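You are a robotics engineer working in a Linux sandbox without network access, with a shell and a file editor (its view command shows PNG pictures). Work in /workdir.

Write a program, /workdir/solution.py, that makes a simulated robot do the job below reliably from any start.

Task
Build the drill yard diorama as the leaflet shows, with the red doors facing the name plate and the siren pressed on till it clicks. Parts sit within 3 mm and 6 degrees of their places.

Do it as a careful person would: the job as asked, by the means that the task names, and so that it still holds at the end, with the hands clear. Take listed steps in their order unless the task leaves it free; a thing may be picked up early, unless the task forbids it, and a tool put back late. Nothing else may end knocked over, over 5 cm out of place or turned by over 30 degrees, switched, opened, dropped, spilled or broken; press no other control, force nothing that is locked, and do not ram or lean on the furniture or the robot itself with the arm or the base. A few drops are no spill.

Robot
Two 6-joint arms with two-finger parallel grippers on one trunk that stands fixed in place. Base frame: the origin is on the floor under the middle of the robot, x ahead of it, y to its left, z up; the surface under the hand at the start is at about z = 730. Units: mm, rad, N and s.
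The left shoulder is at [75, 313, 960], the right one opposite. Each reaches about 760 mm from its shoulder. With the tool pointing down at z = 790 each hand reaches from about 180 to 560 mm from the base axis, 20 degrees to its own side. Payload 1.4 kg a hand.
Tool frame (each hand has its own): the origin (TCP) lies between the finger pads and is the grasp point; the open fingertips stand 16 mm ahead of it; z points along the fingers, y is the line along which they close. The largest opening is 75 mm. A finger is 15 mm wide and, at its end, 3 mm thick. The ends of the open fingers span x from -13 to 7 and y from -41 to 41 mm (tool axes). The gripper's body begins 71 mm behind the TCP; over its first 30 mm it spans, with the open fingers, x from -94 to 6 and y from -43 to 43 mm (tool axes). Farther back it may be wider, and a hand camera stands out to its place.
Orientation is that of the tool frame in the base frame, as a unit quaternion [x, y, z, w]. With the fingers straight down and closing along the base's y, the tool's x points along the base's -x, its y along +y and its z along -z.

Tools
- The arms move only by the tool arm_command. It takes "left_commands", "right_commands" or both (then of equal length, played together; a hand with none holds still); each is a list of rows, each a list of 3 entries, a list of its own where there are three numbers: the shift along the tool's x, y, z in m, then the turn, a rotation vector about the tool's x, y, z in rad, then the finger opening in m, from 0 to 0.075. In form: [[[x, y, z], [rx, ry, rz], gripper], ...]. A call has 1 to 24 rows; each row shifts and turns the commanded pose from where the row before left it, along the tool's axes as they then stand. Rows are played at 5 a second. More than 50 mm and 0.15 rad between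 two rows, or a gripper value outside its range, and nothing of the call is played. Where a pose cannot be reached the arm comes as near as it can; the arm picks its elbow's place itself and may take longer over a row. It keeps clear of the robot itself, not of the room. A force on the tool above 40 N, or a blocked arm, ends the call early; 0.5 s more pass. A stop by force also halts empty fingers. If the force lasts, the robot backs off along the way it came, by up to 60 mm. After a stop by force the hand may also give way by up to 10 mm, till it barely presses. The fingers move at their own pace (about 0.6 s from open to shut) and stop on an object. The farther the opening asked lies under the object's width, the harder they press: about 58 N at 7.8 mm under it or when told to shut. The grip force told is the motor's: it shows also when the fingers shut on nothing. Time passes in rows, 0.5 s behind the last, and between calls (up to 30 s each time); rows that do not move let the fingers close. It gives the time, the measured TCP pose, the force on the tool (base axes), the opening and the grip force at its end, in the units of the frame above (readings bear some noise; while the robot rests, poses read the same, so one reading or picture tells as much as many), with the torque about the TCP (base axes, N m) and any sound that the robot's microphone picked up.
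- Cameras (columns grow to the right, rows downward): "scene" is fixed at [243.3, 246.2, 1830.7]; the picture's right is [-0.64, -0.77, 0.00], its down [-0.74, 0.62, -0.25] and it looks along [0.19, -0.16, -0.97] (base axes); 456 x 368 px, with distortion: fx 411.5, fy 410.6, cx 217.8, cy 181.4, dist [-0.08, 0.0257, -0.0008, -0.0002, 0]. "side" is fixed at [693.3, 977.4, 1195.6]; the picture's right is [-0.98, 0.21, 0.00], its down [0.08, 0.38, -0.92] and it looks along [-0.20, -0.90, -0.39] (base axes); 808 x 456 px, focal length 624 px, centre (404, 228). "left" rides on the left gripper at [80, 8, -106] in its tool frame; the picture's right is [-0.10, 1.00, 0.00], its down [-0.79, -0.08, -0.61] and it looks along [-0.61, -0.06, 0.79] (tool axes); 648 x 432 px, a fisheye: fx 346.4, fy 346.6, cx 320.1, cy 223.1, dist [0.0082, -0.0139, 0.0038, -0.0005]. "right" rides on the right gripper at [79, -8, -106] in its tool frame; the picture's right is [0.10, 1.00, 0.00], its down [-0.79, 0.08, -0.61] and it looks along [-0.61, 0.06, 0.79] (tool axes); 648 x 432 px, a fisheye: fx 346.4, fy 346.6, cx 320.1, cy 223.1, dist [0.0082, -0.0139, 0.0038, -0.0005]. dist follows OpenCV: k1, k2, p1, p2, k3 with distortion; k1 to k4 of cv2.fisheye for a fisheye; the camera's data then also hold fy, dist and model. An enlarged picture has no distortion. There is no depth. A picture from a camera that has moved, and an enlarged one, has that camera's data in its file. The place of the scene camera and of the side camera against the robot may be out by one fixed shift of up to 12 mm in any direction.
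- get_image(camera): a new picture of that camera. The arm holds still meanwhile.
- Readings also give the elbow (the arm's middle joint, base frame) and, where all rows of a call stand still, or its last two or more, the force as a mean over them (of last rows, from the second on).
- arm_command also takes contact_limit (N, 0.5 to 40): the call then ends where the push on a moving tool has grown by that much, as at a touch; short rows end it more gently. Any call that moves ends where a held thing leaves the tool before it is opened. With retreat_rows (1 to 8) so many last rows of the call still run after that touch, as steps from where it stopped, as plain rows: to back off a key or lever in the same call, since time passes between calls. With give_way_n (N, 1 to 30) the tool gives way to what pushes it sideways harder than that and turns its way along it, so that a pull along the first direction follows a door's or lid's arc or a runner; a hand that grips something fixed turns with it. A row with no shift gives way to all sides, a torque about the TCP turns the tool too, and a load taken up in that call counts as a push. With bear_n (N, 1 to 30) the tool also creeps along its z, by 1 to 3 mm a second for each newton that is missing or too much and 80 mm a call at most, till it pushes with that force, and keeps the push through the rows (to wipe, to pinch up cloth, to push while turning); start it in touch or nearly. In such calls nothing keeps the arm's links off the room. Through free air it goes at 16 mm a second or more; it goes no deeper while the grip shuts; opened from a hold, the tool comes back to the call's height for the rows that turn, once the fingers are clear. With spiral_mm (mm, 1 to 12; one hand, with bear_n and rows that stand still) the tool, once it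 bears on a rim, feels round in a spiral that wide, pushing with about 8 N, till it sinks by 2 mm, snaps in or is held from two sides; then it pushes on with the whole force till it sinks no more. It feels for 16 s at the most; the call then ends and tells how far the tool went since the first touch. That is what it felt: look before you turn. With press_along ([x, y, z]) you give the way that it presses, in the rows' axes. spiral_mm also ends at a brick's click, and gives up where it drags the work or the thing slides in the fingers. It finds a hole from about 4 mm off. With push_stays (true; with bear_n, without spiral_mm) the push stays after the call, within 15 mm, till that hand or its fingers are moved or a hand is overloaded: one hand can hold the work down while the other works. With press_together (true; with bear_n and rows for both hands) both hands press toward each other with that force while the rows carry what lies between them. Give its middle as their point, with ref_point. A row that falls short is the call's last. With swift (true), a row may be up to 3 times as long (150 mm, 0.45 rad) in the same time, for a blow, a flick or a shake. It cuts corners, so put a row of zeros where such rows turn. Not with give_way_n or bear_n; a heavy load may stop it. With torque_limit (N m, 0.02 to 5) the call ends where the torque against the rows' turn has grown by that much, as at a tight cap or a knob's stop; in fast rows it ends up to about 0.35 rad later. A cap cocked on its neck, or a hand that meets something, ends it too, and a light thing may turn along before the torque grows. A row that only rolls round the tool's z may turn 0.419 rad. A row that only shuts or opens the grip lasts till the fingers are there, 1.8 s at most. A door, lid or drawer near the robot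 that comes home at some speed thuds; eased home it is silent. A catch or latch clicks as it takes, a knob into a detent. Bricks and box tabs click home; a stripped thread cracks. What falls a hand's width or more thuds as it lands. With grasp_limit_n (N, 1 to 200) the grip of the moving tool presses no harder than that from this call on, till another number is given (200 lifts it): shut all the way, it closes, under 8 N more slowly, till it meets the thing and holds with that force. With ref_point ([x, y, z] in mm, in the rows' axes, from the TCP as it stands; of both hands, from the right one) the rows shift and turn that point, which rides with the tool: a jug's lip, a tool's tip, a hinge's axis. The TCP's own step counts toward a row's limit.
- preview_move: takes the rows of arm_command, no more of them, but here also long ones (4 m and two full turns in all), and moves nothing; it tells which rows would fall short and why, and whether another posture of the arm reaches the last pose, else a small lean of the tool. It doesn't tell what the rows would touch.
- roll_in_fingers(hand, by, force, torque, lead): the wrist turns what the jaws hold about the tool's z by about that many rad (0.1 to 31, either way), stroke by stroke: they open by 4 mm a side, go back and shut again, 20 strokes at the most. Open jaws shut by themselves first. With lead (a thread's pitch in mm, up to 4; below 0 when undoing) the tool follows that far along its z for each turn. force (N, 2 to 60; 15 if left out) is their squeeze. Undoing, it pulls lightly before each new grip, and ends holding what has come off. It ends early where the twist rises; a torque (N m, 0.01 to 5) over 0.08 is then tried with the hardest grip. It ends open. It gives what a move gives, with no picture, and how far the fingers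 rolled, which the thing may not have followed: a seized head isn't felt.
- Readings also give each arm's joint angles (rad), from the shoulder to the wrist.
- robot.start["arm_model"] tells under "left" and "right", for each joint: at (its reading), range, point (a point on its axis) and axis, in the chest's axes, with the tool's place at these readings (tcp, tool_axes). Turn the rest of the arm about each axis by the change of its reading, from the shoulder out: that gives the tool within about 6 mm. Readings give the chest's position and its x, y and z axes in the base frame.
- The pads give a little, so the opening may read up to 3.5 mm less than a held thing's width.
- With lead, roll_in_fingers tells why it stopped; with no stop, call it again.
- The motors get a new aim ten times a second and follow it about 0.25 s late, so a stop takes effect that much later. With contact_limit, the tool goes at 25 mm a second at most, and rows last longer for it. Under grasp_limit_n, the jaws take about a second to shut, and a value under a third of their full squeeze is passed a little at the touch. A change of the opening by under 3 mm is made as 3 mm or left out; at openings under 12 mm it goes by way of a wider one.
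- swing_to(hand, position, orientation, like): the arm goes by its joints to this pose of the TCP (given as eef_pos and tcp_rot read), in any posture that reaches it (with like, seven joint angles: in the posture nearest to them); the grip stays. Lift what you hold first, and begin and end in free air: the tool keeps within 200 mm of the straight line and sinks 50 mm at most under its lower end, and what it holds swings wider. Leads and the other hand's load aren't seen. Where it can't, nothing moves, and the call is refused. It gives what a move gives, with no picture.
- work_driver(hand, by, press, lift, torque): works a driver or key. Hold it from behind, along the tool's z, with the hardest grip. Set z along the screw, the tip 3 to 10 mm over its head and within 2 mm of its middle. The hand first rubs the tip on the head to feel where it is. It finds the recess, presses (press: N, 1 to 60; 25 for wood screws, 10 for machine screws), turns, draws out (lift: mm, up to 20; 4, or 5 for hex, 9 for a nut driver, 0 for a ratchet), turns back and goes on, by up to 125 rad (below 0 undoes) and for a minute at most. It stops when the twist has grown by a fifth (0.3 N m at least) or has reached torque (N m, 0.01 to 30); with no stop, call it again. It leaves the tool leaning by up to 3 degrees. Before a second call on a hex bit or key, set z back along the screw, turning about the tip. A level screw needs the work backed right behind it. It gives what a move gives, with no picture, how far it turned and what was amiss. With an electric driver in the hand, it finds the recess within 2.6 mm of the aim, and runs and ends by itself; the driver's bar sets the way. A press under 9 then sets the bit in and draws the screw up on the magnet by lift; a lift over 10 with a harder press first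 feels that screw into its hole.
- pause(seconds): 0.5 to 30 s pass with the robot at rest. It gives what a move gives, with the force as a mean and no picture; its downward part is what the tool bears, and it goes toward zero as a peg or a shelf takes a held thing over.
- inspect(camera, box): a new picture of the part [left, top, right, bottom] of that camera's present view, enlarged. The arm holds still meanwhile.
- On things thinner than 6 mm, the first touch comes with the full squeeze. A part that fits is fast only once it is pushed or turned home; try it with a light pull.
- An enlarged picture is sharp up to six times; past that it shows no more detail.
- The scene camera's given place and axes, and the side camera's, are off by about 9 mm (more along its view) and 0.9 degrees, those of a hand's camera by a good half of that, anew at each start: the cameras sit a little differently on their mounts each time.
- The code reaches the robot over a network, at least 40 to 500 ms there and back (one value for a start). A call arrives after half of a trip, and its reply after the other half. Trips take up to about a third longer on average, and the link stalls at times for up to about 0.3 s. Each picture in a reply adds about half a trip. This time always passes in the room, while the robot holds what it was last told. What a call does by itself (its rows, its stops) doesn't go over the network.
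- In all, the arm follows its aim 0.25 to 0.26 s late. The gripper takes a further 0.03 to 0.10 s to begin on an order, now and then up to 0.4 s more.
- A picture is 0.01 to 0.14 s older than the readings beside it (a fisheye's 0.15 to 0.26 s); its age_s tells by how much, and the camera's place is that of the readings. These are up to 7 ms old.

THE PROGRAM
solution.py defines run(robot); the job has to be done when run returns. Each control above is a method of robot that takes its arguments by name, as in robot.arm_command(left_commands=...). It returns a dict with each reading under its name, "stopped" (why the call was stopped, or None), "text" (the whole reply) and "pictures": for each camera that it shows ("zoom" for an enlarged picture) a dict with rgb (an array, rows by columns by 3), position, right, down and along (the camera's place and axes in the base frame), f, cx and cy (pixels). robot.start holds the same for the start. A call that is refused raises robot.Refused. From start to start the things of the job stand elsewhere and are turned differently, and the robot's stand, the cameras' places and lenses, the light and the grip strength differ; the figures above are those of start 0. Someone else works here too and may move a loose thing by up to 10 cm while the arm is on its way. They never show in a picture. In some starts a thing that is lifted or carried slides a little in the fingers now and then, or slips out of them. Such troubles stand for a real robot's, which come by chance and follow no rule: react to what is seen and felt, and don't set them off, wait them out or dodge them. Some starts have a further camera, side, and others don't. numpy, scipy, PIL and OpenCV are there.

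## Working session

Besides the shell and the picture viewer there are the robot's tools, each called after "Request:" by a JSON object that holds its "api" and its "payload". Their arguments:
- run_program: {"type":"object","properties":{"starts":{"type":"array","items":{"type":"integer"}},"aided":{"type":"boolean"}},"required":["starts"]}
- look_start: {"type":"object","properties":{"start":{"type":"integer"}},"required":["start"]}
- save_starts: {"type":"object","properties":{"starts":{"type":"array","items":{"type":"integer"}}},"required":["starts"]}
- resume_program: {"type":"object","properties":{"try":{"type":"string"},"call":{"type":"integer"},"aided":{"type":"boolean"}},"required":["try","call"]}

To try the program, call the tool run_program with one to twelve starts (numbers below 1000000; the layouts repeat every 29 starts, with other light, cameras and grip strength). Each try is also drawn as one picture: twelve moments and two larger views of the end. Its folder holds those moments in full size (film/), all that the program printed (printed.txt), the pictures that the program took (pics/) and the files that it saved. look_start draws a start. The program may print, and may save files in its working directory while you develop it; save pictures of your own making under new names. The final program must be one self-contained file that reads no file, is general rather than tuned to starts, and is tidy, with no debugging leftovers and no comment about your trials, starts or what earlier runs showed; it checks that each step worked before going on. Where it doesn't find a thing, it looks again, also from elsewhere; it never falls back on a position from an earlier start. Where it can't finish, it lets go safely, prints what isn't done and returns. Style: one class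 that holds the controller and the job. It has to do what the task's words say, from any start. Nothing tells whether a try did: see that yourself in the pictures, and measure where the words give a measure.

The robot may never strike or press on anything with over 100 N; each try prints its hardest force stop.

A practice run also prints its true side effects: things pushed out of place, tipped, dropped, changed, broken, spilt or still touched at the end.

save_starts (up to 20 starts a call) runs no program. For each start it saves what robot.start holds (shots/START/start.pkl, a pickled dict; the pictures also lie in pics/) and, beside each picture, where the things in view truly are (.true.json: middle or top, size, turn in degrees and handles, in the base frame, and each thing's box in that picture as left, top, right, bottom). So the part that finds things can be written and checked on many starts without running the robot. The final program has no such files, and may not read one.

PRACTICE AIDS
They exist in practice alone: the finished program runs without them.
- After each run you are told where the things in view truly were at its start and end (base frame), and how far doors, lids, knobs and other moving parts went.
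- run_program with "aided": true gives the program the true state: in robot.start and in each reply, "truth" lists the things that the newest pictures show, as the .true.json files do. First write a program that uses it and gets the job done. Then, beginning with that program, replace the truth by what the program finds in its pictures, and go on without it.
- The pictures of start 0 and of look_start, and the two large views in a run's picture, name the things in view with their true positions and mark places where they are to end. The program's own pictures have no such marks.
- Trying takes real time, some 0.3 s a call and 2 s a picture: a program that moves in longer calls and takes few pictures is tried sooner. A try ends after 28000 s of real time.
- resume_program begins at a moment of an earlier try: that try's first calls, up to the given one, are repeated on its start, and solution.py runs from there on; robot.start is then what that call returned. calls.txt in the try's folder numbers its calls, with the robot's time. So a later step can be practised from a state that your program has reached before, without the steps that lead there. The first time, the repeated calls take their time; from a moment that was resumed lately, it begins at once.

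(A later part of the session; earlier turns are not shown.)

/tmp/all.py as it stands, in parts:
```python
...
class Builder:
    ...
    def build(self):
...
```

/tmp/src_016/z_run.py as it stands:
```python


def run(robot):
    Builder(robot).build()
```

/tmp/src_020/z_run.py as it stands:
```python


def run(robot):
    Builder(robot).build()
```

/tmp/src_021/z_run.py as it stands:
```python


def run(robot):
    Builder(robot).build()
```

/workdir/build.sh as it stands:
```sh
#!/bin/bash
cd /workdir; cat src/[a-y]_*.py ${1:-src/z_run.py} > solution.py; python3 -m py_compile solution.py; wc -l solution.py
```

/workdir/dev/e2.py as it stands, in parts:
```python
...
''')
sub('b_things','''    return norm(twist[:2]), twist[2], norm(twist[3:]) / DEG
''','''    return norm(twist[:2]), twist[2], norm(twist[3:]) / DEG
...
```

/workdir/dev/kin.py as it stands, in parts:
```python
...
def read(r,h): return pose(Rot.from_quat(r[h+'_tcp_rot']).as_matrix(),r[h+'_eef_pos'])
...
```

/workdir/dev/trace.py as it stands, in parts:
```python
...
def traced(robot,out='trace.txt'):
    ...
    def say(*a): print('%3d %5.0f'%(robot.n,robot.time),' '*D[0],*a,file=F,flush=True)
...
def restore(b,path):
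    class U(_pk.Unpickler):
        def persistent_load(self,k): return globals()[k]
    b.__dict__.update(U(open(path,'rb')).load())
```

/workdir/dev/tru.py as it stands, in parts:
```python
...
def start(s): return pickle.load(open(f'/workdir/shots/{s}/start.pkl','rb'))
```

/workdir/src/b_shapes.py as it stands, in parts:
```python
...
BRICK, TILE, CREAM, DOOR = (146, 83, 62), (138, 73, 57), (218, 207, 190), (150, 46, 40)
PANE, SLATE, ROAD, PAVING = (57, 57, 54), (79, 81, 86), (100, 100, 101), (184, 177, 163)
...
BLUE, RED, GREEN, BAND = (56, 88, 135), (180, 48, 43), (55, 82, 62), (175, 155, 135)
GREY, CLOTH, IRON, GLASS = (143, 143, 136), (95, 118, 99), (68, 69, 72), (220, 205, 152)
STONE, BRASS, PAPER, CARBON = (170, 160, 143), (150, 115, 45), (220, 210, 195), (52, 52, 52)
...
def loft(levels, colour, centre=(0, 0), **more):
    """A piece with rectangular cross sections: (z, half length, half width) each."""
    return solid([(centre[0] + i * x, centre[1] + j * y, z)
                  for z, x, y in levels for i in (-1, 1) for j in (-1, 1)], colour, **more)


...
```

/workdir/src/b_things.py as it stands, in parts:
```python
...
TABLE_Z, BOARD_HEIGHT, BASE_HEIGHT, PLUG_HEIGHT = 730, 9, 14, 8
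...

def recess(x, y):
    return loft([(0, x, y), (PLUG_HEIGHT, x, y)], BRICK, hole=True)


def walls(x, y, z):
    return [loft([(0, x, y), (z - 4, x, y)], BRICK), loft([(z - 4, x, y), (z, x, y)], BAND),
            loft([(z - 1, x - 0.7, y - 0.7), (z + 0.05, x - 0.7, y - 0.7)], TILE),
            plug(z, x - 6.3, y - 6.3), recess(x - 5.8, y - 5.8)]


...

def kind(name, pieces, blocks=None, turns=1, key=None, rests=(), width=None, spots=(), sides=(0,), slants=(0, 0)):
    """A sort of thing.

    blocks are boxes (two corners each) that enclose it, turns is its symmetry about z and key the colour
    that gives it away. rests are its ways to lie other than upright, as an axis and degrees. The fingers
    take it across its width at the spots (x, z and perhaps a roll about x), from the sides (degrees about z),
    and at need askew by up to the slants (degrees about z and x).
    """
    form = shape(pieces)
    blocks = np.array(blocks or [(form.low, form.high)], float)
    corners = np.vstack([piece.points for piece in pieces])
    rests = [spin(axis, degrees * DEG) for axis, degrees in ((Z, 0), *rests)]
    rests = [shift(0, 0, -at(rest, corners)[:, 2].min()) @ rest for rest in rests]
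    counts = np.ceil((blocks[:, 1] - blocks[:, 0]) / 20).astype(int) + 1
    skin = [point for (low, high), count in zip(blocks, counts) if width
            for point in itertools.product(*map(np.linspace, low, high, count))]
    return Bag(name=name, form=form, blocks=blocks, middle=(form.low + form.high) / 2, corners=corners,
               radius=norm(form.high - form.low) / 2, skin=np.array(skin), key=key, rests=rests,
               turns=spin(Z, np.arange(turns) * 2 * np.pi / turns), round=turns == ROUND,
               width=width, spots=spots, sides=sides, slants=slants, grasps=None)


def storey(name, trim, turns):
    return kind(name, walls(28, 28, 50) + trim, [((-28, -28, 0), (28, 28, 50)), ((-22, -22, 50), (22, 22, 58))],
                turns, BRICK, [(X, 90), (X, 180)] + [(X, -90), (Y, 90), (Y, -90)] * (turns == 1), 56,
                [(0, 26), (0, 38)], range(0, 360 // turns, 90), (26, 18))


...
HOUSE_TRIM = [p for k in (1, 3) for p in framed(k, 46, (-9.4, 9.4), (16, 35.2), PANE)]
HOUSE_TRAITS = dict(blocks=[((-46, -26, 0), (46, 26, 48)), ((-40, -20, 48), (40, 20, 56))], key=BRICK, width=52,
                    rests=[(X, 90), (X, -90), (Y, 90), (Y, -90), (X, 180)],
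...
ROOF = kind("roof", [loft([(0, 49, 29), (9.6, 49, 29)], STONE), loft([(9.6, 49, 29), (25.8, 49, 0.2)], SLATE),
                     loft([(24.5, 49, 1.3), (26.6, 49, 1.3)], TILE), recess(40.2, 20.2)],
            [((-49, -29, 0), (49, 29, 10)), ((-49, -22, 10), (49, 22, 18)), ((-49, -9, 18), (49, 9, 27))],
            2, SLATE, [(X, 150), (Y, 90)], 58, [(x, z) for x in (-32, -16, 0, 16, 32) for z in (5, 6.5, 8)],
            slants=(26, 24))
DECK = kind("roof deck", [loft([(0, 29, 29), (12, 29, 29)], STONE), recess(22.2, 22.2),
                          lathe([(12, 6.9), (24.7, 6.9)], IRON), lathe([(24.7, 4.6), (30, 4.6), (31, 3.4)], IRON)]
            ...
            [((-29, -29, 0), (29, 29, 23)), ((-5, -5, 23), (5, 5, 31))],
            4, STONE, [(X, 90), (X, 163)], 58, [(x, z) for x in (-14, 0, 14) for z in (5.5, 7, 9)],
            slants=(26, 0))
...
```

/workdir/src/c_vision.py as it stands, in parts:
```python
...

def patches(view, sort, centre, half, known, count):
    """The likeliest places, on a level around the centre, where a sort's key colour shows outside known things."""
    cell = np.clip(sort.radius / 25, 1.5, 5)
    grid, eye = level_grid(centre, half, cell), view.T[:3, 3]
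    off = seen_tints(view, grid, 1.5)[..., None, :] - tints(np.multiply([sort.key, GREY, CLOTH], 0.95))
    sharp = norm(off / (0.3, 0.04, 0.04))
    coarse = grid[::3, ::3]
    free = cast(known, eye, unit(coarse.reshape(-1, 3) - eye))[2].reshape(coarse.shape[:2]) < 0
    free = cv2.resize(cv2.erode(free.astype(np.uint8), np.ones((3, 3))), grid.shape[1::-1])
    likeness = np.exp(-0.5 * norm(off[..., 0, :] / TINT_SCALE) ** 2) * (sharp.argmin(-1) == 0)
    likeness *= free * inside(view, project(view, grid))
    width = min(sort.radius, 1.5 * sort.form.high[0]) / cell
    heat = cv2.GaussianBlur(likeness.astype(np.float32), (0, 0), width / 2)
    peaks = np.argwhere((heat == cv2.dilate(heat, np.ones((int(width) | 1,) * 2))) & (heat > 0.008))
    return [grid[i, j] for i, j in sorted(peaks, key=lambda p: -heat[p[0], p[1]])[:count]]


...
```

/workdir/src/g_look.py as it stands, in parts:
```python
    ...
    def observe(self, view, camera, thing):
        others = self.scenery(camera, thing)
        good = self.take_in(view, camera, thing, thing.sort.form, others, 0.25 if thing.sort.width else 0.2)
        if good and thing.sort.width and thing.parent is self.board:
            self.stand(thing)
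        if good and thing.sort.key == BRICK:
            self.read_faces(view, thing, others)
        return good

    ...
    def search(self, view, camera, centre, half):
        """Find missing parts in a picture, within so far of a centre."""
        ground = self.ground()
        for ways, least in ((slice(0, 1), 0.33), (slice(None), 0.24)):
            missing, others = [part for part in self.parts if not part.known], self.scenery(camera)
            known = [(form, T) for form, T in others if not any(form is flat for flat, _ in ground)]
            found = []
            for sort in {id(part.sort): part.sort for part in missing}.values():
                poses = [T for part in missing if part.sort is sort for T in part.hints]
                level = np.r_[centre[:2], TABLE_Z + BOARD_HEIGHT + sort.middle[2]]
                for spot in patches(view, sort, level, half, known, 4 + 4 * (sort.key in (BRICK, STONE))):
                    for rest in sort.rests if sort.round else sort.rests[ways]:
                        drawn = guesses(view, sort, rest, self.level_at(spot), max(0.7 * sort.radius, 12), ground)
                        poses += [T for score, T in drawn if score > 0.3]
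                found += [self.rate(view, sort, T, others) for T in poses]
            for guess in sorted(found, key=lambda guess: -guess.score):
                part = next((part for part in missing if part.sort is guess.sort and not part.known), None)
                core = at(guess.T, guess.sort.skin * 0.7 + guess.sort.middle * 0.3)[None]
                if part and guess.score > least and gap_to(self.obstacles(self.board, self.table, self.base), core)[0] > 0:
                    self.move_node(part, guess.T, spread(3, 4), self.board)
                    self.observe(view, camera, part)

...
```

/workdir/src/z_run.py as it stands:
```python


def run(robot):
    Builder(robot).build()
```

```bash
cd /workdir; ls runs/027_start170 runs/027_start171 runs/027_start186 | head -80; ls runs/027_start170/pics | wc -l; cat dev/ov.sh; cat dev/st.py; cat dev/show.py; cat dev/rec.py; df -h . | tail -1
```

```text
runs/027_start170:
calls.txt
film.png
printed.txt
solution.py
state_025.pk
state_055.pk
state_060.pk
state_062.pk
state_077.pk
state_079.pk
state_096.pk
state_121.pk
state_166.pk
state_196.pk
state_197.pk
state_198.pk
state_199.pk
state_200.pk
trace.txt
trace.txt.pk

runs/027_start171:
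calls.txt
film.png
printed.txt
solution.py
state_025.pk
state_041.pk
state_061.pk
state_089.pk
state_134.pk
state_148.pk
state_171.pk
state_175.pk
state_199.pk
state_232.pk
state_275.pk
state_286.pk
state_301.pk
state_303.pk
state_341.pk
state_352.pk
state_354.pk
state_373.pk
state_411.pk
state_441.pk
state_442.pk
state_443.pk
state_444.pk
state_445.pk
trace.txt
trace.txt.pk

runs/027_start186:
calls.txt
film.png
printed.txt
solution.py
state_026.pk
state_040.pk
state_067.pk
state_101.pk
state_119.pk
state_142.pk
state_165.pk
trace.txt
trace.txt.pk
0
#!/bin/bash
# ov.sh RUN : one-line overview of a trace
grep -E "^ *[0-9]+ +[0-9]+ +(pick|put|seek|walk|review|SEATED|shove|lose|found|lower|press|!!)" /workdir/runs/$1/trace.txt | awk '{s=$3; if(s=="!!"){s="!!"; for(i=5;i<=10;i++) s=s" "$i} else if(s=="lower"){printf "L "; next} else if(s=="put"){printf "put%s ",$1; next} else if (s=="SEATED"){printf "OK@%s | ",$2; next} else s=s" "$4; printf "%s:%s ", $1,s}'; echo
exec(open('/workdir/dev/lib.py').read())
exec('import zlib'+open('/workdir/dev/show.py').read().split("if __name__")[0].split('import zlib')[1])
exec(open('/workdir/dev/trace.py').read())
def state(run,n):
    b=Builder.__new__(Builder); restore(b,'/workdir/runs/%s/state_%03d.pk'%(run,n)); return b
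"""show.py RUN n n n ... : pictures of those calls with the filter's belief drawn in."""
from lib import *
import zlib
def stream(d):
    f=open(d+'/log.pk','rb'); n=0
    while True:
        try: b=pickle.load(f)
        except EOFError: return
        yield n,b; n+=1
def calls(d,ns):
    out={}
    for n,b in stream(d):
        if n in ns: out[n]=pickle.loads(zlib.decompress(b))
        if n>=max(ns): break
    return out
def studies(d):
    f=open(d+'/trace.txt.pk','rb'); S={}
    while True:
        try: s=pickle.load(f); S[s[0]]=s
        except EOFError: return S
KINDS={k.name:k for k in (BASE,BOARD,TABLE,LEAFLET,TRUNK,STOREY,GROUND,WINDOW,HOUSE,ROOF,DECK,SIREN,BUTT,POST)}
if __name__=='__main__':
    d=glob.glob('/workdir/runs/'+sys.argv[1])[0]; opts=[a for a in sys.argv[2:] if '=' in a]; ns=[int(a) for a in sys.argv[2:] if '=' not in a]
    o=dict(a.split('=') for a in opts); C=calls(d,ns); S=studies(d); ims=[]
    for n in ns:
        name,k,r=C[n]; v=view_of(list(r['pictures'].values())[-1])
        if n in S and 'raw' not in o:
            _,T,f,c,things,tool=S[n][:6]; v.T=T
            th=[(KINDS[a].form,b) for a,b in things if a not in('table','trunk')]
            if tool: th.append((fingers(round(tool[1])),tool[0]))
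            im=overlay(v,th,up=2)
        else: im=cv2.resize((255*(v.rgb/255.)**.8).astype('u1'),None,fx=2,fy=2,interpolation=cv2.INTER_CUBIC)
        if 'crop' in o:
            a,b,c_,d_=[2*int(x) for x in o['crop'].split(',')]; im=im[b:d_,a:c_]
        ims.append(im)
    cols=int(o.get('cols',2)); mont(ims,'/tmp/s.png',cols=cols,w=int(o.get('w',1500//cols)),labels=ns)
"""Recording proxy and replay for development."""
import pickle, time, numpy as np, zlib
class Cap(BaseException): pass
class Rec:
    Cap=Cap
    def __init__(s,robot,sim=1200,real=4000):
        s.r=robot; s.start=robot.start; s.Refused=robot.Refused; s.f=open('log.pk','wb'); s.n=0; s.time=0; s.truth={}; s.put(('start',None,robot.start))
        s.sim=sim+s.time; s.real=time.time()+real
    def put(s,x):
        pickle.dump(zlib.compress(pickle.dumps(x),1),s.f); s.f.flush()
        s.time=x[2].get('time',s.time); s.last=x[2]
    def __getattr__(s,name):
        def call(**k):
            if s.time>s.sim or time.time()>s.real: raise Cap('cap')
            o=s.__dict__.get('open_from')
            if o and name=='arm_command':
                for rows in k.values():
                    for row in rows[o[0]:]: row[2]=o[1]/1000
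            r=getattr(s.r,name)(**k); s.n+=1; s.put((name,k,r)); return r
        return call
def load(d):
    f=open(d+'/log.pk','rb'); L=[]
    while True:
        try: L.append(pickle.loads(zlib.decompress(pickle.load(f))))
        except EOFError: return L
/dev/vda        252G  4.4G   77G   6% /ls: cannot access 'runs/027_start170/pics': No such file or directory
```

```bash
cd /workdir; cat src/d_arm.py
```

```text
# ---------------------------------------------------------------- arms (mm, rad)

SIDES = {"left": 1, "right": -1}
AXES = np.array([Z, Y, Y, Y, X, Z])
UPPER_ARM, FOREARM, WRIST, HAND = 264, (245, 60), 74, np.array([-44, 0, -166.3])
LINKS = [np.eye(4), shift(20, 0, 0), shift(0, 0, UPPER_ARM) @ spin(Y, -np.pi / 2),
         shift(FOREARM[0], 0, FOREARM[1]) @ spin(Y, -np.pi / 2), shift(0, 0, -WRIST), np.eye(4)]
LOW = np.array([-1.6, -1.3, 0.44, -1.536, -1.536, -2.059])
HIGH = np.array([1.6, 2.05, 2.9, 1.536, 1.536, 2.059])
STIFFNESS = np.array([80, 80, 80, 10, 10, 10]) * 1000.0  # N mm per rad
FRICTION = np.array([5, 23, 13, 10, 13, 13]) / 1000  # how far a joint trails its command
JERK = np.array([2.5, 3.5, 4.5, 2.5, 2.5, 2.5]) / 1000  # how exactly it stops
LIFT = np.eye(6)[1]  # the joint that lowers the tool


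def shoulder(side):
    return np.array([60, 300 * side, 960.0])


def links(side, joints):
    """The frames of the six links and of the tool, for one posture or a stack of postures."""
    frames = [shift(shoulder(side))]
    for k, (link, axis) in enumerate(zip(LINKS, AXES)):
        frames.append(frames[-1] @ link @ spin(axis, joints[..., k]))
    return frames[1:] + [frames[-1] @ shift(HAND) @ DOWN]


def tool_at(side, joints):
    return links(side, joints)[-1]


def jacobian(side, joints, pivot):
    frames = np.stack(links(side, joints)[:6], -3)
    axes = np.einsum("...kij,kj->...ki", frames[..., :3, :3], AXES)
    shifts = np.cross(axes, pivot[..., None, :] - frames[..., :3, 3])
    return np.swapaxes(np.concatenate([shifts, axes], -1), -1, -2)


def joints_for(side, T):
    """The posture for a pose of the tool, or for a stack of them; not a number where it is too far."""
    level = T @ DOWN
    wrist = at(level, -HAND) - shoulder(side)
    yaw = np.arctan2(wrist[..., 1], wrist[..., 0])
    M = spin(Z, -yaw) @ level
    pitch = np.arctan2(M[..., 0, 2], M[..., 2, 2])
    out = norm(wrist[..., :2]) - LINKS[1][0, 3] + WRIST * np.sin(pitch)
    up = wrist[..., 2] + WRIST * np.cos(pitch)
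    fore = np.hypot(*FOREARM)
    cosine = (out**2 + up**2 - UPPER_ARM**2 - fore**2) / (2 * UPPER_ARM * fore)
    bent = np.arccos(np.where(abs(cosine) <= 1, cosine, np.nan))
    lean = np.arctan2(out, up) - np.arctan2(fore * np.sin(bent), UPPER_ARM + fore * cosine)
    elbow = bent + np.arctan2(FOREARM[1], FOREARM[0])
    return np.stack([yaw, lean, elbow, pitch - lean - elbow + np.pi, -np.arcsin(np.clip(M[..., 1, 2], -1, 1)),
                     np.arctan2(M[..., 1, 0], M[..., 1, 1])], -1)


def friction(side, joints):
    """The joints' friction; that of the lifting joint grows with the arm's reach."""
    reach = norm(links(side, joints)[4][..., :2, 3] - shoulder(side)[:2])
    return FRICTION * (1 + LIFT * (reach[..., None] / 400 - 1))


def strain(joints):
    """A cost that grows near the joints' ends and is infinite past them. A nearly straight arm steers badly."""
    room = np.nan_to_num(np.minimum(joints - LOW, HIGH - joints), nan=-1)
    costs = (np.maximum(1 - room / 0.3, 0) ** 2).sum(-1) + 40 * np.fmax(0.85 - joints[..., 2], 0) ** 2
    return np.where((room.min(-1) > 0.035) & (joints[..., 2] > 0.55), costs, np.inf)


def hand_balls(inner, outer):
    """Balls (x, y, z, radius) in the tool's frame that cover the hand while its opening changes."""
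    levels = np.array(FINGER)[::-1]
    balls = [(x, y, -72, 14) for x in (-5, -44, -83) for y in (-32, 0, 32)]
    balls += [(-44, 0, z, 33) for z in (-100, -133, -166)] + [(-80, 0, -98, 16), (88, 0, -117, 23)]
    balls += [(x, 0, -117, 11) for x in (0, 20, 40, 60)]
    for z in (16, 10, 2, -9, -20, -30, -40, -50, -60):
        back, near, far = (np.interp(z, levels[:, 0], column) for column in levels.T[1:])
        balls += [(x, side * y, z, 0) for x in np.linspace(FINGER_FRONT, back, 2 + int(-back / 22))
                  for y in (inner / 2 + near, outer / 2 + far) for side in (-1, 1)]
    return np.array(balls)


def arm_balls(side, joints, hand):
    """The middles of the balls that cover a whole arm, and their radii."""
    frames = links(side, joints)
    fore = [(x, 0, FOREARM[1], 38) for x in (65, 125, 185, 245)]
    parts = ((frames[2], np.array(fore)), (frames[3], np.array([(0, 0, -40, 38), (55, 0, -WRIST, 38)])), (frames[6], hand))
    return (np.concatenate([at(T, balls[:, :3]) for T, balls in parts], -2),
            np.concatenate([balls[:, 3] for _, balls in parts]))


def gap_to(things, points, radii=0.0, most=40):
    """For each set of balls, the least gap to the blocks of the things (kind, pose), up to a most."""
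    gap = np.full(len(points), float(most))
    if not len(points):
        return gap
    pad = np.max(radii) + most
    low, high = points.min(1) - pad, points.max(1) + pad
    for sort, T in things:
        for block in sort.blocks:
            middle, half = at(T, block.mean(0)), (block[1] - block[0]) / 2
            extent = abs(T[:3, :3]) @ half
            near = ((low < middle + extent) & (high > middle - extent)).all(1)
            beyond = abs((points[near] - middle) @ T[:3, :3]) - half
            a, b, c = np.moveaxis(beyond, -1, 0)
            outside = np.sqrt(np.maximum(a, 0) ** 2 + np.maximum(b, 0) ** 2 + np.maximum(c, 0) ** 2)
            distance = outside + np.minimum(np.maximum(np.maximum(a, b), c), 0)
            gap[near] = np.minimum(gap[near], (distance - radii).min(1))
    return gap


def pinched(motion):
    """Of a part's motion in the tool's frame, what shut fingers allow: two shifts and a swing."""
    return about(PINCH, np.r_[at(motion, PINCH) - PINCH, turn_of(motion)] * (1, 0, 1, 0, 1, 0))


def opening_for(sort):
    return min(75, sort.width + 20)


def grasps_of(sort):
    """The tool's poses in a part's frame for holding it, and for taking it.

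    A part that is out of reach otherwise is taken askew, which gives about the hold `settled`.
    """
    if sort.grasps is None:
        spots = list(itertools.product(sort.sides, sort.spots, np.arange(-180, 180, 7.5)))
        places = np.array([spin(Z, side * DEG) @ about(sort.middle, np.r_[0, 0, 0, X * sum(roll) * DEG]) @ shift(x, 0, z)
                           for side, (x, z, *roll), _ in spots])
        leans = spin(Y, np.array([lean for *_, lean in spots]) * DEG) @ DOWN @ shift(-PINCH)
        x, z = np.array([spot[:2] for _, spot, _ in spots]).T
        lowest = z.min()

        def clear(tools, opening):
            balls = hand_balls(opening, opening)
            return gap_to([(sort, np.eye(4))], at(tools, balls[:, :3]), balls[:, 3]) > 3

        held = clear(places @ leans, sort.width + 12)
        places, leans, x, z = places[held], leans[held], x[held], z[held]
        takes, settled, extra = [], [], []
        for yaw, roll in itertools.product(*(np.unique(np.linspace(-most, most, 5)) for most in sort.slants)):
            tools = places @ spin(Z, yaw * DEG) @ spin(X, roll * DEG) @ leans
            fits = np.flatnonzero(clear(tools, 75) & (z > lowest) if yaw or roll else np.ones(len(z)))
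            takes, settled = takes + [tools[fits]], settled + [fits]
            extra += [3.5 * bool(yaw) + 7 * bool(roll) + (yaw**2 + roll**2) / 150] * len(fits)
        costs = 2.5 * (x / sort.form.high[0]) ** 2 + 1.5 * (z - lowest) / sort.form.high[2]
        costs += sort.round * 36 * np.maximum(abs((places @ leans)[:, 2, :3] @ GAZE) - 0.88, 0)  # seen end on, it hides its tilt
        sort.grasps = Bag(holds=places @ leans, costs=costs,
                          takes=np.vstack(takes), settled=np.concatenate(settled), extra=np.array(extra))
    return sort.grasps


def pushes_of(sort, T):
    """Ways for a fingertip to push a part: where it meets the part, its own way, and where the part then lies."""
    along, middle, gyration = T[:3, abs(T[2, :3]).argmin()], at(T, sort.middle), 0.7 * sort.radius
    pushes = []
    for yaw, share, length in itertools.product(range(0, 360, 30), (-0.7, 0, 0.7), (20, 40, 65)):
        way = at(spin(Z, yaw * DEG), unit(along * (1, 1, 0)))
        aside = np.cross(Z, way)
        behind = middle + aside * share * np.ptp(at(T, sort.corners) @ aside) / 2 - 100 * way
        distance = cast([(sort.form, T)], behind, way[None])[0][0]
        if np.isfinite(distance):
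            contact, motion = behind + distance * way, np.eye(4)
            for _ in range(8):
                lever = np.cross(Z, at(motion, contact) - at(motion, middle)) / gyration
                slide = np.linalg.solve(np.eye(3) + np.outer(lever, lever), way * length / 8)
                motion = about(at(motion, middle), np.r_[slide, Z * (lever @ slide) / gyration]) @ motion
            pushes.append(Bag(contact=contact, way=way, length=length, place=motion @ T))
    return pushes


# The tool's poses that have the tip of its shut fingers at the origin.
POINTERS = np.array([spin(Z, toward * DEG) @ spin(Y, lean * DEG) @ spin(Z, yaw * DEG) @ DOWN @ shift(0, 0, -15)
                     for lean in (0, 20, 35, 48) for toward in range(0, 360, 30 if lean else 360) for yaw in range(0, 360, 30)])
```

```bash
cd /workdir; cat dev/plantest.py; cat dev/lib.py; cat dev/t47.py; cat dev/ed.py
```

```text
exec(open('/workdir/dev/lib.py').read())
class Fake:
    def __init__(s,k): s.start=tru.start(k)
def setup(k):
    b=Builder(Fake(k)); W=world(tru.truth(k)); z=spread(1,1)
    B=W[-1][1]; b.move_node(b.board,B,z); b.table.known=True
    b.move_node(b.base,[T for s,T in W if s is BASE][0],z,b.board)
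    b.move_node(b.leaflet,B@LEAFLET_SITE,z,b.board)
    have=[(s,T) for s,T in W if s.width]
    if sum(s is POST for s,T in have)<2: have=[(s,T) for s,T in have if s is not POST]+[(POST,B@shift(*x,9)) for x in HOLDER_SITES]
    for p,st in zip(b.parts,b.steps):
        i=next((i for i,(s,T) in enumerate(have) if s is st.sort),None)
        if i is None: print('  no truth',st.sort.name); continue
        p.sort,T=have.pop(i); b.move_node(p,T,z,b.board)
    for a in b.arms: a.joints=np.array(PARKED[a.name],float)
    return b
def chain(b,p,st):
    msg=''
    for n in range(7):
        try:
            if not p.known: raise RuntimeError('?')
            plan=b.plan_pick(p,st,[]); T=b.where(p)
            if not plan:
                t0=time.time(); arm,tools,push=b.plan_shove(p,st); tw=twist_between(T,push.place)
                msg+=' <%s %dmm tilt%d z%d: %d,%d,%dd %ds>'%(arm.name[0],push.length,np.arccos(-tools[1][2,2])/DEG,at(tools[1],(0,0,15))[2],*tw[:2],tw[5]/DEG,time.time()-t0); b.move_node(p,push.place,spread(1,1),b.board); continue
            arm,take,hold=plan
            c1=b.costs_at(arm,p,T[None],take[None])[0,0,0]
            p.parent=arm; p.T=inv(hold); arm.load=p; arm.step=st
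            t=b.plan_put(arm,[]); U=b.over(t,0)
            c2=b.costs_at(arm,p,U[None],hold[None])[0,0,0]
            msg+=' %s%s%.0f,%.0f'%(arm.name[0].upper(),'*'*(not np.allclose(take,hold)),c1,c2)+('e%.1f'%joints_for(arm.side,U@hold)[2] if joints_for(arm.side,U@hold)[2]<.8 else '')+('(%d,%d)'%(np.arccos(-(T@take)[2,2])/DEG,np.arccos(-(U@hold)[2,2])/DEG) if abs(T[2,2])<.5 else '')
            arm.load=None; b.move_node(p,U,spread(1,1),t.bearer)
            if misfit(p.sort,U,b.seat(st))[0]<1: return msg
        except RuntimeError as e: msg+=' '+str(e)[:14]; break
    b.move_node(p,b.seat(st),spread(1,1),b.bearer(st)); p.sort=st.sort
    for a in b.arms: a.load=None
    return msg+' FAIL'
if __name__=='__main__':
  drop=sys.argv[1]=='drop'
  for k in map(int,sys.argv[1+drop:]):
    b=setup(k); msg=''; t0=time.time(); rng=np.random.default_rng(k)
    for p,st in zip(b.parts,b.steps):
        msg+=' |'+st.sort.name.split()[-1][:4]
        if drop and p.known:
            a,c=b.where(p)[:3,3],b.seat(st)[:3,3]
            for _ in range(200):
                i=rng.integers(len(p.sort.rests)); r=p.sort.rests[i]; q=b.level_at(a+(c-a)*rng.random()+rng.normal(size=3)*40)
                T=shift(q)@spin(Z,rng.random()*6.3)@shift(-at(r,p.sort.middle)*(1,1,0))@r
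                if gap_to(b.obstacles(p),at(T,p.sort.corners)[None]+Z*1.5)[0]>0.5: break
            b.move_node(p,T,spread(1,1),b.board); msg+='[%d %d,%d,%d]'%(i,*q)
        m=chain(b,p,st)
        msg=msg+m if not drop or 'FAIL' in m or '<' in m else msg[:msg.rindex('[')]+'%d:%d'%(i,m.count(',')) if p.known else msg
        st.part=p
    print(k,msg,'%.0fs'%(time.time()-t0),flush=True)
import sys,glob,pickle,time
sys.path.insert(0,'/workdir/dev')
exec(compile(''.join(open(f).read() for f in sorted(glob.glob('/workdir/src/[a-y]_*.py'))),'/tmp/all.py','exec'))
open('/tmp/all.py','w').write(''.join(open(f).read() for f in sorted(glob.glob('/workdir/src/[a-y]_*.py'))))
from mont import mont
import kin,tru
np.set_printoptions(precision=2,suppress=True,linewidth=170)
def overlay(view,things,others=(),crop=None,up=1,gamma=.8,size=600):
    e=edge_points(view,list(things),list(others),1,4000)
    im=(255*(view.rgb/255.)**gamma).astype('u1'); u=project(view,e.points)
    if crop and len(u):
        c=(u.min(0)+u.max(0))/2; h=(u.max(0)-u.min(0)).max()*crop/2
        k=size/(2*h); M=np.array([[k,0,size/2-k*c[0]],[0,k,size/2-k*c[1]]])
        im=cv2.warpAffine(im,M,(size,size),flags=cv2.INTER_CUBIC); u=u*k+M[:,2]
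    elif up>1:
        im=cv2.resize(im,None,fx=up,fy=up,interpolation=cv2.INTER_CUBIC); u=(u+.5)*up-.5
    for p in u: cv2.circle(im,(int(p[0]*16),int(p[1]*16)),10,(0,255,255),-1,cv2.LINE_AA,4)
    return im
def render(view,things,k=2):
    h,w=view.rgb.shape[:2]; px=np.stack(np.meshgrid(np.arange(0,w,k),np.arange(0,h,k)),-1)
    r=rays_through(view,px).reshape(-1,3)
    return np.vstack([cast(things,view.T[:3,3],r[i:i+20000])[1] for i in range(0,len(r),20000)]).reshape(px.shape[0],-1,3).astype('u1')
NAMES={'tower ground storey':GROUND,'tower window storey':WINDOW,'tower roof deck':DECK,'model pump house':HOUSE,'pump house roof':ROOF,'model water butt':BUTT,'model lantern post':POST,'model siren':SIREN,'diorama base':BASE}
def world(truth):
    out=[]
    for t in truth:
        if t['name'] in NAMES:
            k=NAMES[t['name']]; R=spin(Z,t['yaw']*DEG)
            if t['tilt']>45: R=R@spin(X,t['tilt']*DEG)
            elif t['tilt']>1:
                c=np.array(t['centre'])-[b for b in truth if b['name']=='diorama base'][0]['centre']
                way=X*np.sign(c[0]) if 160-abs(c[0])<380-abs(c[1]) else Y*np.sign(c[1])
                R=spin(np.cross(Z,way),t['tilt']*DEG)@R
            out.append((k,shift(t['centre'])@R@shift(-k.middle)))
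    B=[T for n,T in out if n is BASE][0]@shift(0,0,-9)
    return out+[(BOARD,B),(TABLE,B)]
exec(open('/workdir/dev/plantest.py').read().split("if __name__")[0])
import resource
j,i=int(sys.argv[1]),int(sys.argv[2])
for k in map(int,sys.argv[3:]):
    b=setup(k); rng=np.random.default_rng(k); t0=time.time()
    for p,st in list(zip(b.parts,b.steps))[:j]: b.move_node(p,b.seat(st),spread(1,1),b.bearer(st)); st.part=p
    p,st=b.parts[j],b.steps[j]; a,c=b.where(p)[:3,3],b.seat(st)[:3,3]; r=p.sort.rests[i]
    for _ in range(200):
        q=b.level_at(a+(c-a)*rng.random()+rng.normal(size=3)*40); T=shift(q)@spin(Z,rng.random()*6.3)@shift(-at(r,p.sort.middle)*(1,1,0))@r
        if gap_to(b.obstacles(p),at(T,p.sort.corners)[None]+Z*1.5)[0]>0.5: break
    b.move_node(p,T,spread(1,1),b.board)
    print(p.sort.name,k,q.astype(int),chain(b,p,st)[:150],'%ds %dMB'%(time.time()-t0,resource.getrusage(0).ru_maxrss/1000),flush=True)
def sub(p,a,b):
    p='/workdir/src/'+p+'.py'; s=open(p).read(); assert a in s,(p,a); open(p,'w').write(s.replace(a,b))
def cut(p,a,b,new):
    p='/workdir/src/'+p+'.py'; s=open(p).read(); i=s.index(a); j=s.index(b,i) if b else len(s); open(p,'w').write(s[:i]+new+s[j:])
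```

```bash
cd /workdir; for s in 170 171 173 174 186; do echo "== $s"; dev/ov.sh 027_start$s | cut -c1-1500; done; grep -h "TEST" runs/027_start17*/trace.txt runs/025*/trace.txt | awk '{$1="";$2="";print}' | cut -c1-90
```

```text
== 170
0:seek_base  12:found ('water 25:pick water put35 L OK@91 | 55:pick pump 57:lose pump 57:lose pump 57:!! pump house is not where it 58:seek pump 60:found ('pump 60:walk_round pump 62:pick pump put71 73:lose pump 73:!! the held thing left the tool 75:seek pump 77:found ('pump 77:walk_round pump 79:pick pump put86 L 96:pick pump put105 L OK@236 | 121:pick roof put131 133:lose roof 133:!! the held thing left the tool 135:seek roof 166:seek roof 
== 171
0:seek_base  12:found ('water 25:pick water put35 37:lose water 37:!! the held thing left the tool 39:seek water 41:found ('water 41:pick water put54 61:pick water put75 L 89:pick water put99 L L OK@187 | 134:pick pump put142 144:lose pump 144:!! the held thing left the tool 146:seek pump 148:found ('pump 148:pick pump put158 L 171:pick pump 174:!! right arm does not reach that 175:pick pump put185 L 199:pick pump put208 L OK@359 | 232:pick roof put241 243:lose roof 243:!! the held thing left the tool 245:seek roof 275:seek roof 286:found ('roof', 286:pick roof 288:lose roof 288:!! roof is not where it was') 289:seek roof 301:found ('roof', 301:pick roof 301:shove roof 303:pick roof 303:shove roof 310:lose roof 310:lose roof 310:!! roof is not where it was') 311:seek roof 341:seek roof 352:found ('roof', 352:pick roof 352:shove roof 354:pick roof 354:shove roof 358:lose roof 358:!! roof is not where it was') 361:seek roof 373:found ('roof', 373:pick roof 373:shove roof 380:lose roof 380:lose roof 380:!! roof is not where it was') 381:seek roof 411:seek roof 
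== 173
0:seek_base  11:found ('water 24:pick water put34 36:lose water 36:!! the held thing left the tool 38:seek water 40:found ('water 40:pick water put51 L OK@130 | 75:pick pump put86 88:lose pump 88:!! the held thing left the tool 90:seek pump 92:lose window 92:found ('pump 92:lose window 92:found ('window 92:found ('window 92:walk_round pump 94:walk_round pump 96:pick pump 98:lose pump 98:!! pump house is not where it 99:seek pump 109:found ('pump 109:pick pump 113:lose pump 113:!! pump house is not between the 114:seek pump 116:found ('pump 116:pick pump put124 125:lose pump 125:!! left arm was stopped: stopped in 127:seek pump 129:found ('pump 129:pick pump put137 L 149:pick pump put159 L OK@420 | 175:pick roof put184 186:lose roof 186:!! the held thing left the tool 188:seek roof 191:found ('roof', 191:pick roof 191:shove roof 198:pick roof put207 L OK@521 | 224:pick ground put232 234:lose ground 234:!! the held thing left the tool 236:seek storey 238:found ('storey', 238:walk_round storey 240:pick ground put247 L OK@587 | 261:pick window put271 L OK@622 | 283:pick window put291 293:lose window 293:!! the held thing left the tool 295:seek storey 297:found ('window 297:pick window put307 L OK@684 | 319:pick roof put327 L OK@722 | 343:pick siren put353 355:lose siren 355:!! the held thing left the tool 357:seek siren 359:found ('siren', 359:pick siren put369 L L 402:press left OK@834 | 416:pick lantern put426 L L L OK@920 | 479:pick lantern put489 491:lose lantern 491:!! the h
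== 174
0:seek_base  12:found ('water 25:pick water put34 L OK@78 | 51:pick pump 51:shove pump 60:lose pump 60:!! pump house is not where it 62:seek pump 64:found ('pump 64:pick pump put74 78:!! pump house is not to be put79 81:lose pump 81:!! the held thing left the tool 83:seek pump 85:found ('pump 85:walk_round pump 87:pick pump put95 L OK@217 | 111:pick roof put121 123:lose roof 123:!! the held thing left the tool 125:seek roof 127:found ('roof', 127:pick roof put134 L OK@279 | 146:pick ground put154 156:lose ground 156:!! the held thing left the tool 158:seek storey 160:found ('storey', 160:walk_round storey 163:pick ground put172 L OK@353 | 186:pick window put195 197:lose window 197:!! the held thing left the tool 199:seek storey 201:found ('window 201:pick window put210 L OK@429 | 227:pick window put238 L OK@466 | 250:pick roof put258 260:lose roof 260:!! the held thing left the tool 262:seek roof 264:found ('roof 264:pick roof put274 L L OK@538 | 294:pick siren put304 306:lose siren 306:!! the held thing left the tool 308:seek siren 310:found ('siren', 310:pick siren put329 336:pick siren put352 L 376:pick siren put386 L 405:press left OK@808 | 421:pick lantern put430 432:lose lantern 432:!! the held thing left the tool 434:seek lantern 437:found ('lantern 437:pick lantern 437:shove lantern 445:pick lantern 445:shove lantern 445:!! hand gets at the lantern post') 447:pick lantern 447:shove lantern 447:!! hand gets at the lantern post') 448:pick lantern 448:shove lantern 448:!
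== 186
0:seek_base  11:found ('water 26:pick water 36:lose water 38:seek water 40:found ('water 40:pick water put52 L 67:pick water put77 L OK@181 | 101:pick pump 113:lose pump 115:seek pump 119:found ('pump 119:pick pump put128 L OK@270 | 142:pick roof 152:lose roof 154:seek roof 165:found ('roof', 165:pick roof 165:shove roof 165:!! hand gets at the roof')  165:pick roof 165:shove roof 165:!! hand gets at the roof')  165:pick roof 165:shove roof 165:!! hand gets at the roof')  165:pick roof 165:shove roof 165:!! hand gets at the roof')  165:pick roof 165:shove roof 165:!! hand gets at the roof')  165:pick roof 165:shove roof 165:!! hand can take the roof to 165:pick roof 165:shove roof 165:!! hand can take the roof to 165:pick roof 165:shove roof 165:!! hand can take the roof to 165:pick roof 165:shove roof 165:!! hand can take the roof to 
  TEST DROP pump house row 6 of 16 at [ 483.4 -283.7 942.9]
  TEST DROP roof row 6 of 11 at [488.2 -26.3 875.6]
  TEST DROP water butt row 8 of 25 at [ 382.1 -160.1 839.3]
  TEST DROP pump house row 3 of 16 at [ 625. -167.6 917.2]
  TEST DROP roof row 10 of 14 at [487.3 58.7 879.5]
  TEST DROP water butt row 8 of 21 at [ 421.1 -124.5 836.1]
  TEST DROP pump house row 10 of 22 at [627. 251.3 909.3]
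  TEST DROP roof row 0 of 12 at [298.7 -3.4 813.4]
  TEST DROP ground storey row 4 of 9 at [455.3 242.1 840.2]
  TEST DROP window storey row 1 of 15 at [659.8 437.5 837.1]
  TEST DROP siren row 12 of 22 at [423.7 69.8 826.1]
  TEST DROP lantern post row 5 of 37 at [ 524.7 -182.7 840.5]
  TEST DROP pump house row 2 of 31 at [446.3 288.2 873.7]
  TEST DROP roof row 3 of 13 at [ 352.6 -106.1 896.2]
  TEST DROP ground storey row 4 of 16 at [406. 216.8 842.8]
  TEST DROP window storey row 16 of 32 at [496.5 235. 903.6]
  TEST DROP roof deck row 5 of 18 at [456.9 484.1 948.1]
  TEST DROP siren row 9 of 16 at [431.1 57.6 999.6]
  TEST DROP lantern post row 14 of 26 at [546.7 52.4 979.8]
  TEST DROP roof row 4 of 15 at [330.7 -97.9 840.2]
  TEST DROP roof deck row 16 of 20 at [409.1 161. 953.3]
  TEST DROP siren row 15 of 22 at [363.3 75.1 993. ]
  TEST DROP water butt row 13 of 16 at [486.6 6.3 827.3]
  TEST DROP pump house row 16 of 19 at [483. 86.5 847. ]
  TEST DROP roof row 1 of 11 at [470.6 -95.5 831.5]
  TEST DROP ground storey row 6 of 22 at [366.2 292.3 871.2]
  TEST DROP window storey row 9 of 27 at [460.8 264.6 886.3]
  TEST DROP window storey row 4 of 40 at [639.3 273.1 945. ]
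  TEST DROP pump house row 0 of 18 at [ 656.2 -152. 872.9]
  TEST DROP roof row 1 of 15 at [ 434. -111.3 806.5]
  TEST DROP pump house row 14 of 33 at [ 488.5 -185.2 945. ]
  TEST DROP roof row 4 of 15 at [326.7 -79.3 796.1]
  TEST DROP ground storey row 10 of 16 at [441.5 222.6 871.4]
  TEST DROP window storey row 4 of 24 at [517.1 315.9 899.8]
  TEST DROP roof deck row 7 of 25 at [297.5 373.5 971. ]
  TEST DROP pump house row 6 of 22 at [460.5 22.5 930.2]
  TEST DROP water butt row 9 of 14 at [536. -84.2 820.1]
  TEST DROP roof row 4 of 13 at [375.7 -98.8 870.5]
  TEST DROP lantern post row 9 of 12 at [480.5 -13.3 848.3]
```

```bash
cd /workdir; cat > /tmp/e1.py <<'E'
import sys; sys.path.insert(0,'/workdir/dev'); from ed import *
sub('b_things','''def recess(x, y):
    return loft([(0, x, y), (PLUG_HEIGHT, x, y)], BRICK, hole=True)''','''def recess(x, y, colour):
    return loft([(0, x, y), (PLUG_HEIGHT, x, y)], colour, hole=True)''')
sub('b_things','recess(x - 5.8, y - 5.8)','recess(x - 5.8, y - 5.8, BRICK)')
sub('b_things','recess(40.2, 20.2)','recess(40.2, 20.2, STONE)')
sub('b_things','recess(22.2, 22.2)','recess(22.2, 22.2, STONE)')
sub('b_things','turns=1, key=None,','turns=1, keys=(),')
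sub('b_things','''and key the colour
    that gives it away.''','''and keys are the colours
    that give it away.''')
sub('b_things','key=key,','keys=keys,')
sub('b_things','turns, BRICK, [(X, 90)','turns, [BRICK], [(X, 90)')
sub('b_things','key=BRICK','keys=[BRICK]')
sub('b_things','2, SLATE, [','2, [SLATE, STONE], [')
sub('b_things','4, STONE, [','4, [STONE], [')
for c in 'RED BLUE GREEN'.split(): sub('b_things','key=%s'%c,'keys=[%s]'%c)
sub('c_vision','def patches(view, sort, centre, half, known, count):','def patches(view, sort, key, centre, half, known):')
sub('c_vision',"where a sort's key colour shows","where a key colour of a sort shows")
sub('c_vision','[sort.key, GREY, CLOTH]','[key, GREY, CLOTH]')
sub('c_vision','key=lambda p: -heat[p[0], p[1]])[:count]]','key=lambda p: -heat[p[0], p[1]])[:8 if key in (BRICK, STONE) else 4]]')
sub('g_look','thing.sort.key == BRICK','BRICK in thing.sort.keys')
sub('g_look','for spot in patches(view, sort, level, half, known, 4 + 4 * (sort.key in (BRICK, STONE))):',
 'for spot in (spot for key in sort.keys[ways] for spot in patches(view, sort, key, level, half, known)):')
E
python3 /tmp/e1.py; grep -n "\.key\b" src/*.py dev/*.py | head
cat > dev/tail_dev.py <<'E'


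def run(robot):
    import sys, time, traceback; sys.path.insert(0,'/workdir/dev')
    import rec
    exec(open('/workdir/dev/trace.py').read(),globals())
    import os,re; opt={'start':int((re.findall(r'start(\d+)',os.getcwd()) or [0])[-1]),'restore':restore}; exec(open('/workdir/dev/opt.py').read(),globals(),opt)
    t0=time.time(); c0=time.process_time(); r=rec.Rec(robot,opt.get('sim',1200),opt.get('real',4000)); B,say=traced(r)
    if 'state' in opt: b=B.__new__(B); b.robot=r; restore(b,'/workdir/runs/'+opt['state']); r.n=int(opt['state'][-6:-3])
    else: b=B(r)
    b._most=opt.get('most',99); b._upto=opt.get('upto',99)
    try:
        if 'setup' in opt: opt['setup'](b)
        b.build()
    except BaseException: say(traceback.format_exc()); print(traceback.format_exc().strip().split('\n')[-1])
    print('done',sum(bool(s.part) for s in b.steps),'real %d cpu %d sim %d'%(time.time()-t0,time.process_time()-c0,r.time))
E
cp dev/opt.py dev/opt_stress.py
cat > dev/opt.py <<'E'
sim=1100; real=3000; most=6; upto=3; state='027_start170/state_166.pk'
def setup(b):
    for p in b.parts: p.sought=0
E
./build.sh dev/tail_dev.py; sed -n '160,170p' runs/027_start170/calls.txt | cut -c1-120; grep -n "^ *16[4-6] " runs/027_start170/trace.txt | cut -c1-120
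```

```text
dev/good_023.py:598:    off = seen_tints(view, grid, 1.5)[..., None, :] - tints(np.multiply([sort.key, GREY, CLOTH], 0.95))
dev/good_023.py:1188:        if good and thing.sort.key == BRICK:
dev/good_023.py:1384:                for spot in patches(view, sort, level, half, known, 4 + 4 * (sort.key in (BRICK, STONE))):
2020 solution.py
160 319.1 s arm_command
161 319.4 s get_image
162 324.6 s arm_command
163 328.1 s arm_command
164 328.4 s get_image
165 332.5 s arm_command
166 332.9 s get_image
167 336.0 s arm_command
168 336.4 s get_image
169 343.6 s arm_command
170 344.0 s get_image
189:164   328   see left base 0.48/237 1.8mm 0.3d
190:166   332   see left base 0.52/217 1.7mm 0.3d
191:166   332  seek roof
```

Request:
{"api": "resume_program", "payload": {"try": "027_start170", "call": 166, "aided": true}}

```text
start 170: the program ran to its end; ended at 549 s after 75 calls; force stops 0; side effects: none; picture: runs/028_start170/film.png
truly, at the start (base frame, mm): tower ground storey middle [333.0, 312.0, 768.0], turned 25.0 degrees; tower window storey middle [634.0, 278.0, 766.0], turned -125.0 degrees; tower window storey middle [473.0, 303.0, 768.0], turned 151.0 degrees; tower roof deck middle [355.0, 471.0, 754.0], turned 63.0 degrees; model pump house middle [440.0, -296.0, 764.0], turned -158.0 degrees; pump house roof middle [464.0, -95.0, 752.0], turned 84.0 degrees; model water butt middle [399.0, -160.0, 758.0], turned 85.0 degrees; model lantern post middle [492.0, -217.0, 787.0], turned -90.0 degrees; model lantern post middle [552.0, -217.0, 787.0], turned -90.0 degrees; model siren middle [349.0, -103.0, 748.0], turned 115.0 degrees; diorama base middle [462.0, 103.0, 750.0], turned -90.0 degrees; diorama project board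 middle [462.0, 103.0, 739.0], turned -90.0 degrees
truly, at the end (base frame, mm): tower ground storey middle [333.0, 312.0, 768.0], turned 25.0 degrees; tower window storey middle [634.0, 278.0, 766.0], turned -125.0 degrees; tower window storey middle [473.0, 303.0, 768.0], turned 151.0 degrees; tower roof deck middle [355.0, 471.0, 754.0], turned 63.0 degrees; model pump house middle [488.0, 76.0, 781.0], turned -90.0 degrees; pump house roof middle [459.0, -100.0, 751.0], turned -122.0 degrees; model water butt middle [496.0, -1.0, 772.0], turned -2.0 degrees; model lantern post middle [492.0, -217.0, 787.0], turned -90.0 degrees; model lantern post middle [552.0, -217.0, 787.0], turned -90.0 degrees; model siren middle [349.0, -103.0, 748.0], turned 115.0 degrees; diorama base middle [462.0, 103.0, 750.0], turned -90.0 degrees; diorama project board middle [462.0, 103.0, 739.0], turned -90.0 degrees; silicone tub middle [897.0, 593.0, 780.0], turned -76.0 degrees
Setback: the roof is not where it was
Setback: the roof is not between the fingers
Setback: the roof is not where it was
Setback: the roof is not where it was
Setback: the roof is not where it was
Setback: the roof is not where it was
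Setback: no hand gets at the roof
rec.Cap: setbacks
done 2 real 266 cpu 100 sim 547
```

```bash
cd /workdir; cut -c1-170 runs/028_start170/trace.txt | head -90; ls runs/028_start170/pics | head -50 | tr '\n' ' '
```

```text
166   333  seek roof
168   335   see left base 0.48/229 1.2mm 0.2d
168   335   overview
177   346    see scene base 0.55/232 0.1mm 0.0d; board 0.58/239 0.1mm 0.0d
177   346    found ('roof', [469, -127, 785], -0.09)
177   346  pick roof roof
177   346   plan_pick roof roof 
177   346     -> right at [ 458.4 -119.2  785.8] pinch [0. 0. 5.] tilt 15 
179   364   lose roof
179   364   see right base 0.41/144 1.0mm 0.1d; NO roof 0.06/172 5.7mm 10.0d
179   364   lose roof
179   364   !! RuntimeError('the roof is not where it was')
179   364  withdraw left
179   364  withdraw right
180   369  seek roof
182   372   see right base 0.40/97 1.8mm 0.2d
182   372   found ('roof', [461, -127, 785], 0.01)
182   372  pick roof roof
182   372   plan_pick roof roof 
182   372     -> right at [ 449.9 -119.6  784.9] pinch [0. 0. 5.] tilt 23 
185   390   see right base 0.39/240 1.7mm 0.2d; roof 0.33/219 10.4mm 4.6d
187   393   lose roof
187   393   see right base 0.38/238 2.1mm 0.3d; NO roof 0.05/229 1.4mm 1.7d
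187   393   !! RuntimeError('the roof is not between the fingers')
187   393  withdraw left
187   393  withdraw right
188   398  seek roof
190   400   see right base 0.40/233 0.7mm 0.3d; NO roof d 0.18/89 0.1mm 0.0d
190   400   overview
200   411    see scene base 0.55/232 0.0mm 0.0d; board 0.58/239 0.1mm 0.0d
200   411    found ('roof', [465, -133, 782], -0.09)
200   411  pick roof roof
200   411   plan_pick roof roof 
200   411     -> left at [ 454.2 -125.2  783.6] pinch [0. 0. 5.] tilt 41 
202   433   lose roof
202   433   see left base 0.40/79 2.0mm 0.3d; NO roof 0.06/147 5.2mm 6.7d; NO siren 0.80/16 0.2mm 0.0d
202   433   lose roof
202   433   !! RuntimeError('the roof is not where it was')
202   433  withdraw left
203   437  withdraw right
203   437  seek roof
206   445   see right base 0.36/19 2.7mm 0.3d
206   445   found ('roof', [463, -126, 785], 0.01)
206   445  pick roof roof
206   445   plan_pick roof roof 
206   445     -> right at [ 452.3 -118.1  784.8] pinch [0. 0. 5.] tilt 7 
208   456   lose roof
208   456   see right base 0.46/232 1.9mm 0.2d; NO roof 0.06/193 3.6mm 8.3d
208   456   lose roof
208   456   !! RuntimeError('the roof is not where it was')
208   456  withdraw left
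208   456  withdraw right
209   461  seek roof
211   464   see right base 0.40/98 1.8mm 0.2d
211   464   found ('roof', [460, -127, 785], 0.01)
211   464  pick roof roof
211   464   plan_pick roof roof 
211   464     -> right at [ 448.6 -119.2  784.7] pinch [ 0. -0.  5.] tilt 45 
214   482   lose roof
214   482   see right base 0.41/239 1.5mm 0.2d; NO roof 0.06/185 6.8mm 8.0d
214   482   lose roof
214   482   !! RuntimeError('the roof is not where it was')
214   482  withdraw left
214   482  withdraw right
215   487  seek roof
217   489   see right base 0.40/233 0.2mm 0.1d; NO roof d 0.18/87 0.3mm 0.0d
217   489   found ('roof', [458, -122, 785], -0.14)
217   489  pick roof roof
217   489   plan_pick roof roof 
217   489     -> right at [ 447.4 -115.   787.2] pinch [0. 0. 5.] tilt 7 
219   501   see right base 0.40/235 2.4mm 0.3d; NO roof 0.16/232 7.7mm 11.8d
219   501   lose roof
219   501   !! RuntimeError('the roof is not where it was')
219   501  withdraw left
219   501  withdraw right
220   504  seek roof
222   506   see right base 0.40/237 2.7mm 0.3d
222   506   overview
232   517    see scene base 0.55/232 0.0mm 0.0d; board 0.58/239 0.1mm 0.0d
234   529   see right base 0.41/139 3.8mm 0.4d
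236   535   see right board 0.63/243 2.7mm 0.3d
239   544   see left board 0.53/239 3.3mm 0.3d
241   548   see left base 0.50/116 4.1mm 0.6d; board 0.66/176 1.7mm 0.4d
241   548   found ('roof', [772, 171, 745], -0.84)
241   548  pick roof roof
241   548   plan_pick roof roof 
241   548   shove roof roof
241   548    plan_shove roof roof
241   548   !! RuntimeError('no hand gets at the roof')
241   548  Traceback (most recent call last):
200_left.json 200_left.png 202_left.json 202_left.png 205_scene.json 205_scene.png 206_zoom.json 206_zoom.png 207_zoom.json 207_zoom.png 208_zoom.json 208_zoom.png 209_zoom.json 209_zoom.png 210_zoom.json 210_zoom.png 211_zoom.json 211_zoom.png 212_zoom.json 212_zoom.png 214_right.json 214_right.png 218_right.json 218_right.png 222_right.json 222_right.png 224_right.json 224_right.png 227_right.json 227_right.png 231_scene.json 231_scene.png 232_zoom.json 232_zoom.png 233_zoom.json 233_zoom.png 234_zoom.json 234_zoom.png 235_zoom.json 235_zoom.png 236_zoom.json 236_zoom.png 237_zoom.json 237_zoom.png 238_zoom.json 238_zoom.png 240_left.json 240_left.png 245_right.json 245_right.png 
```

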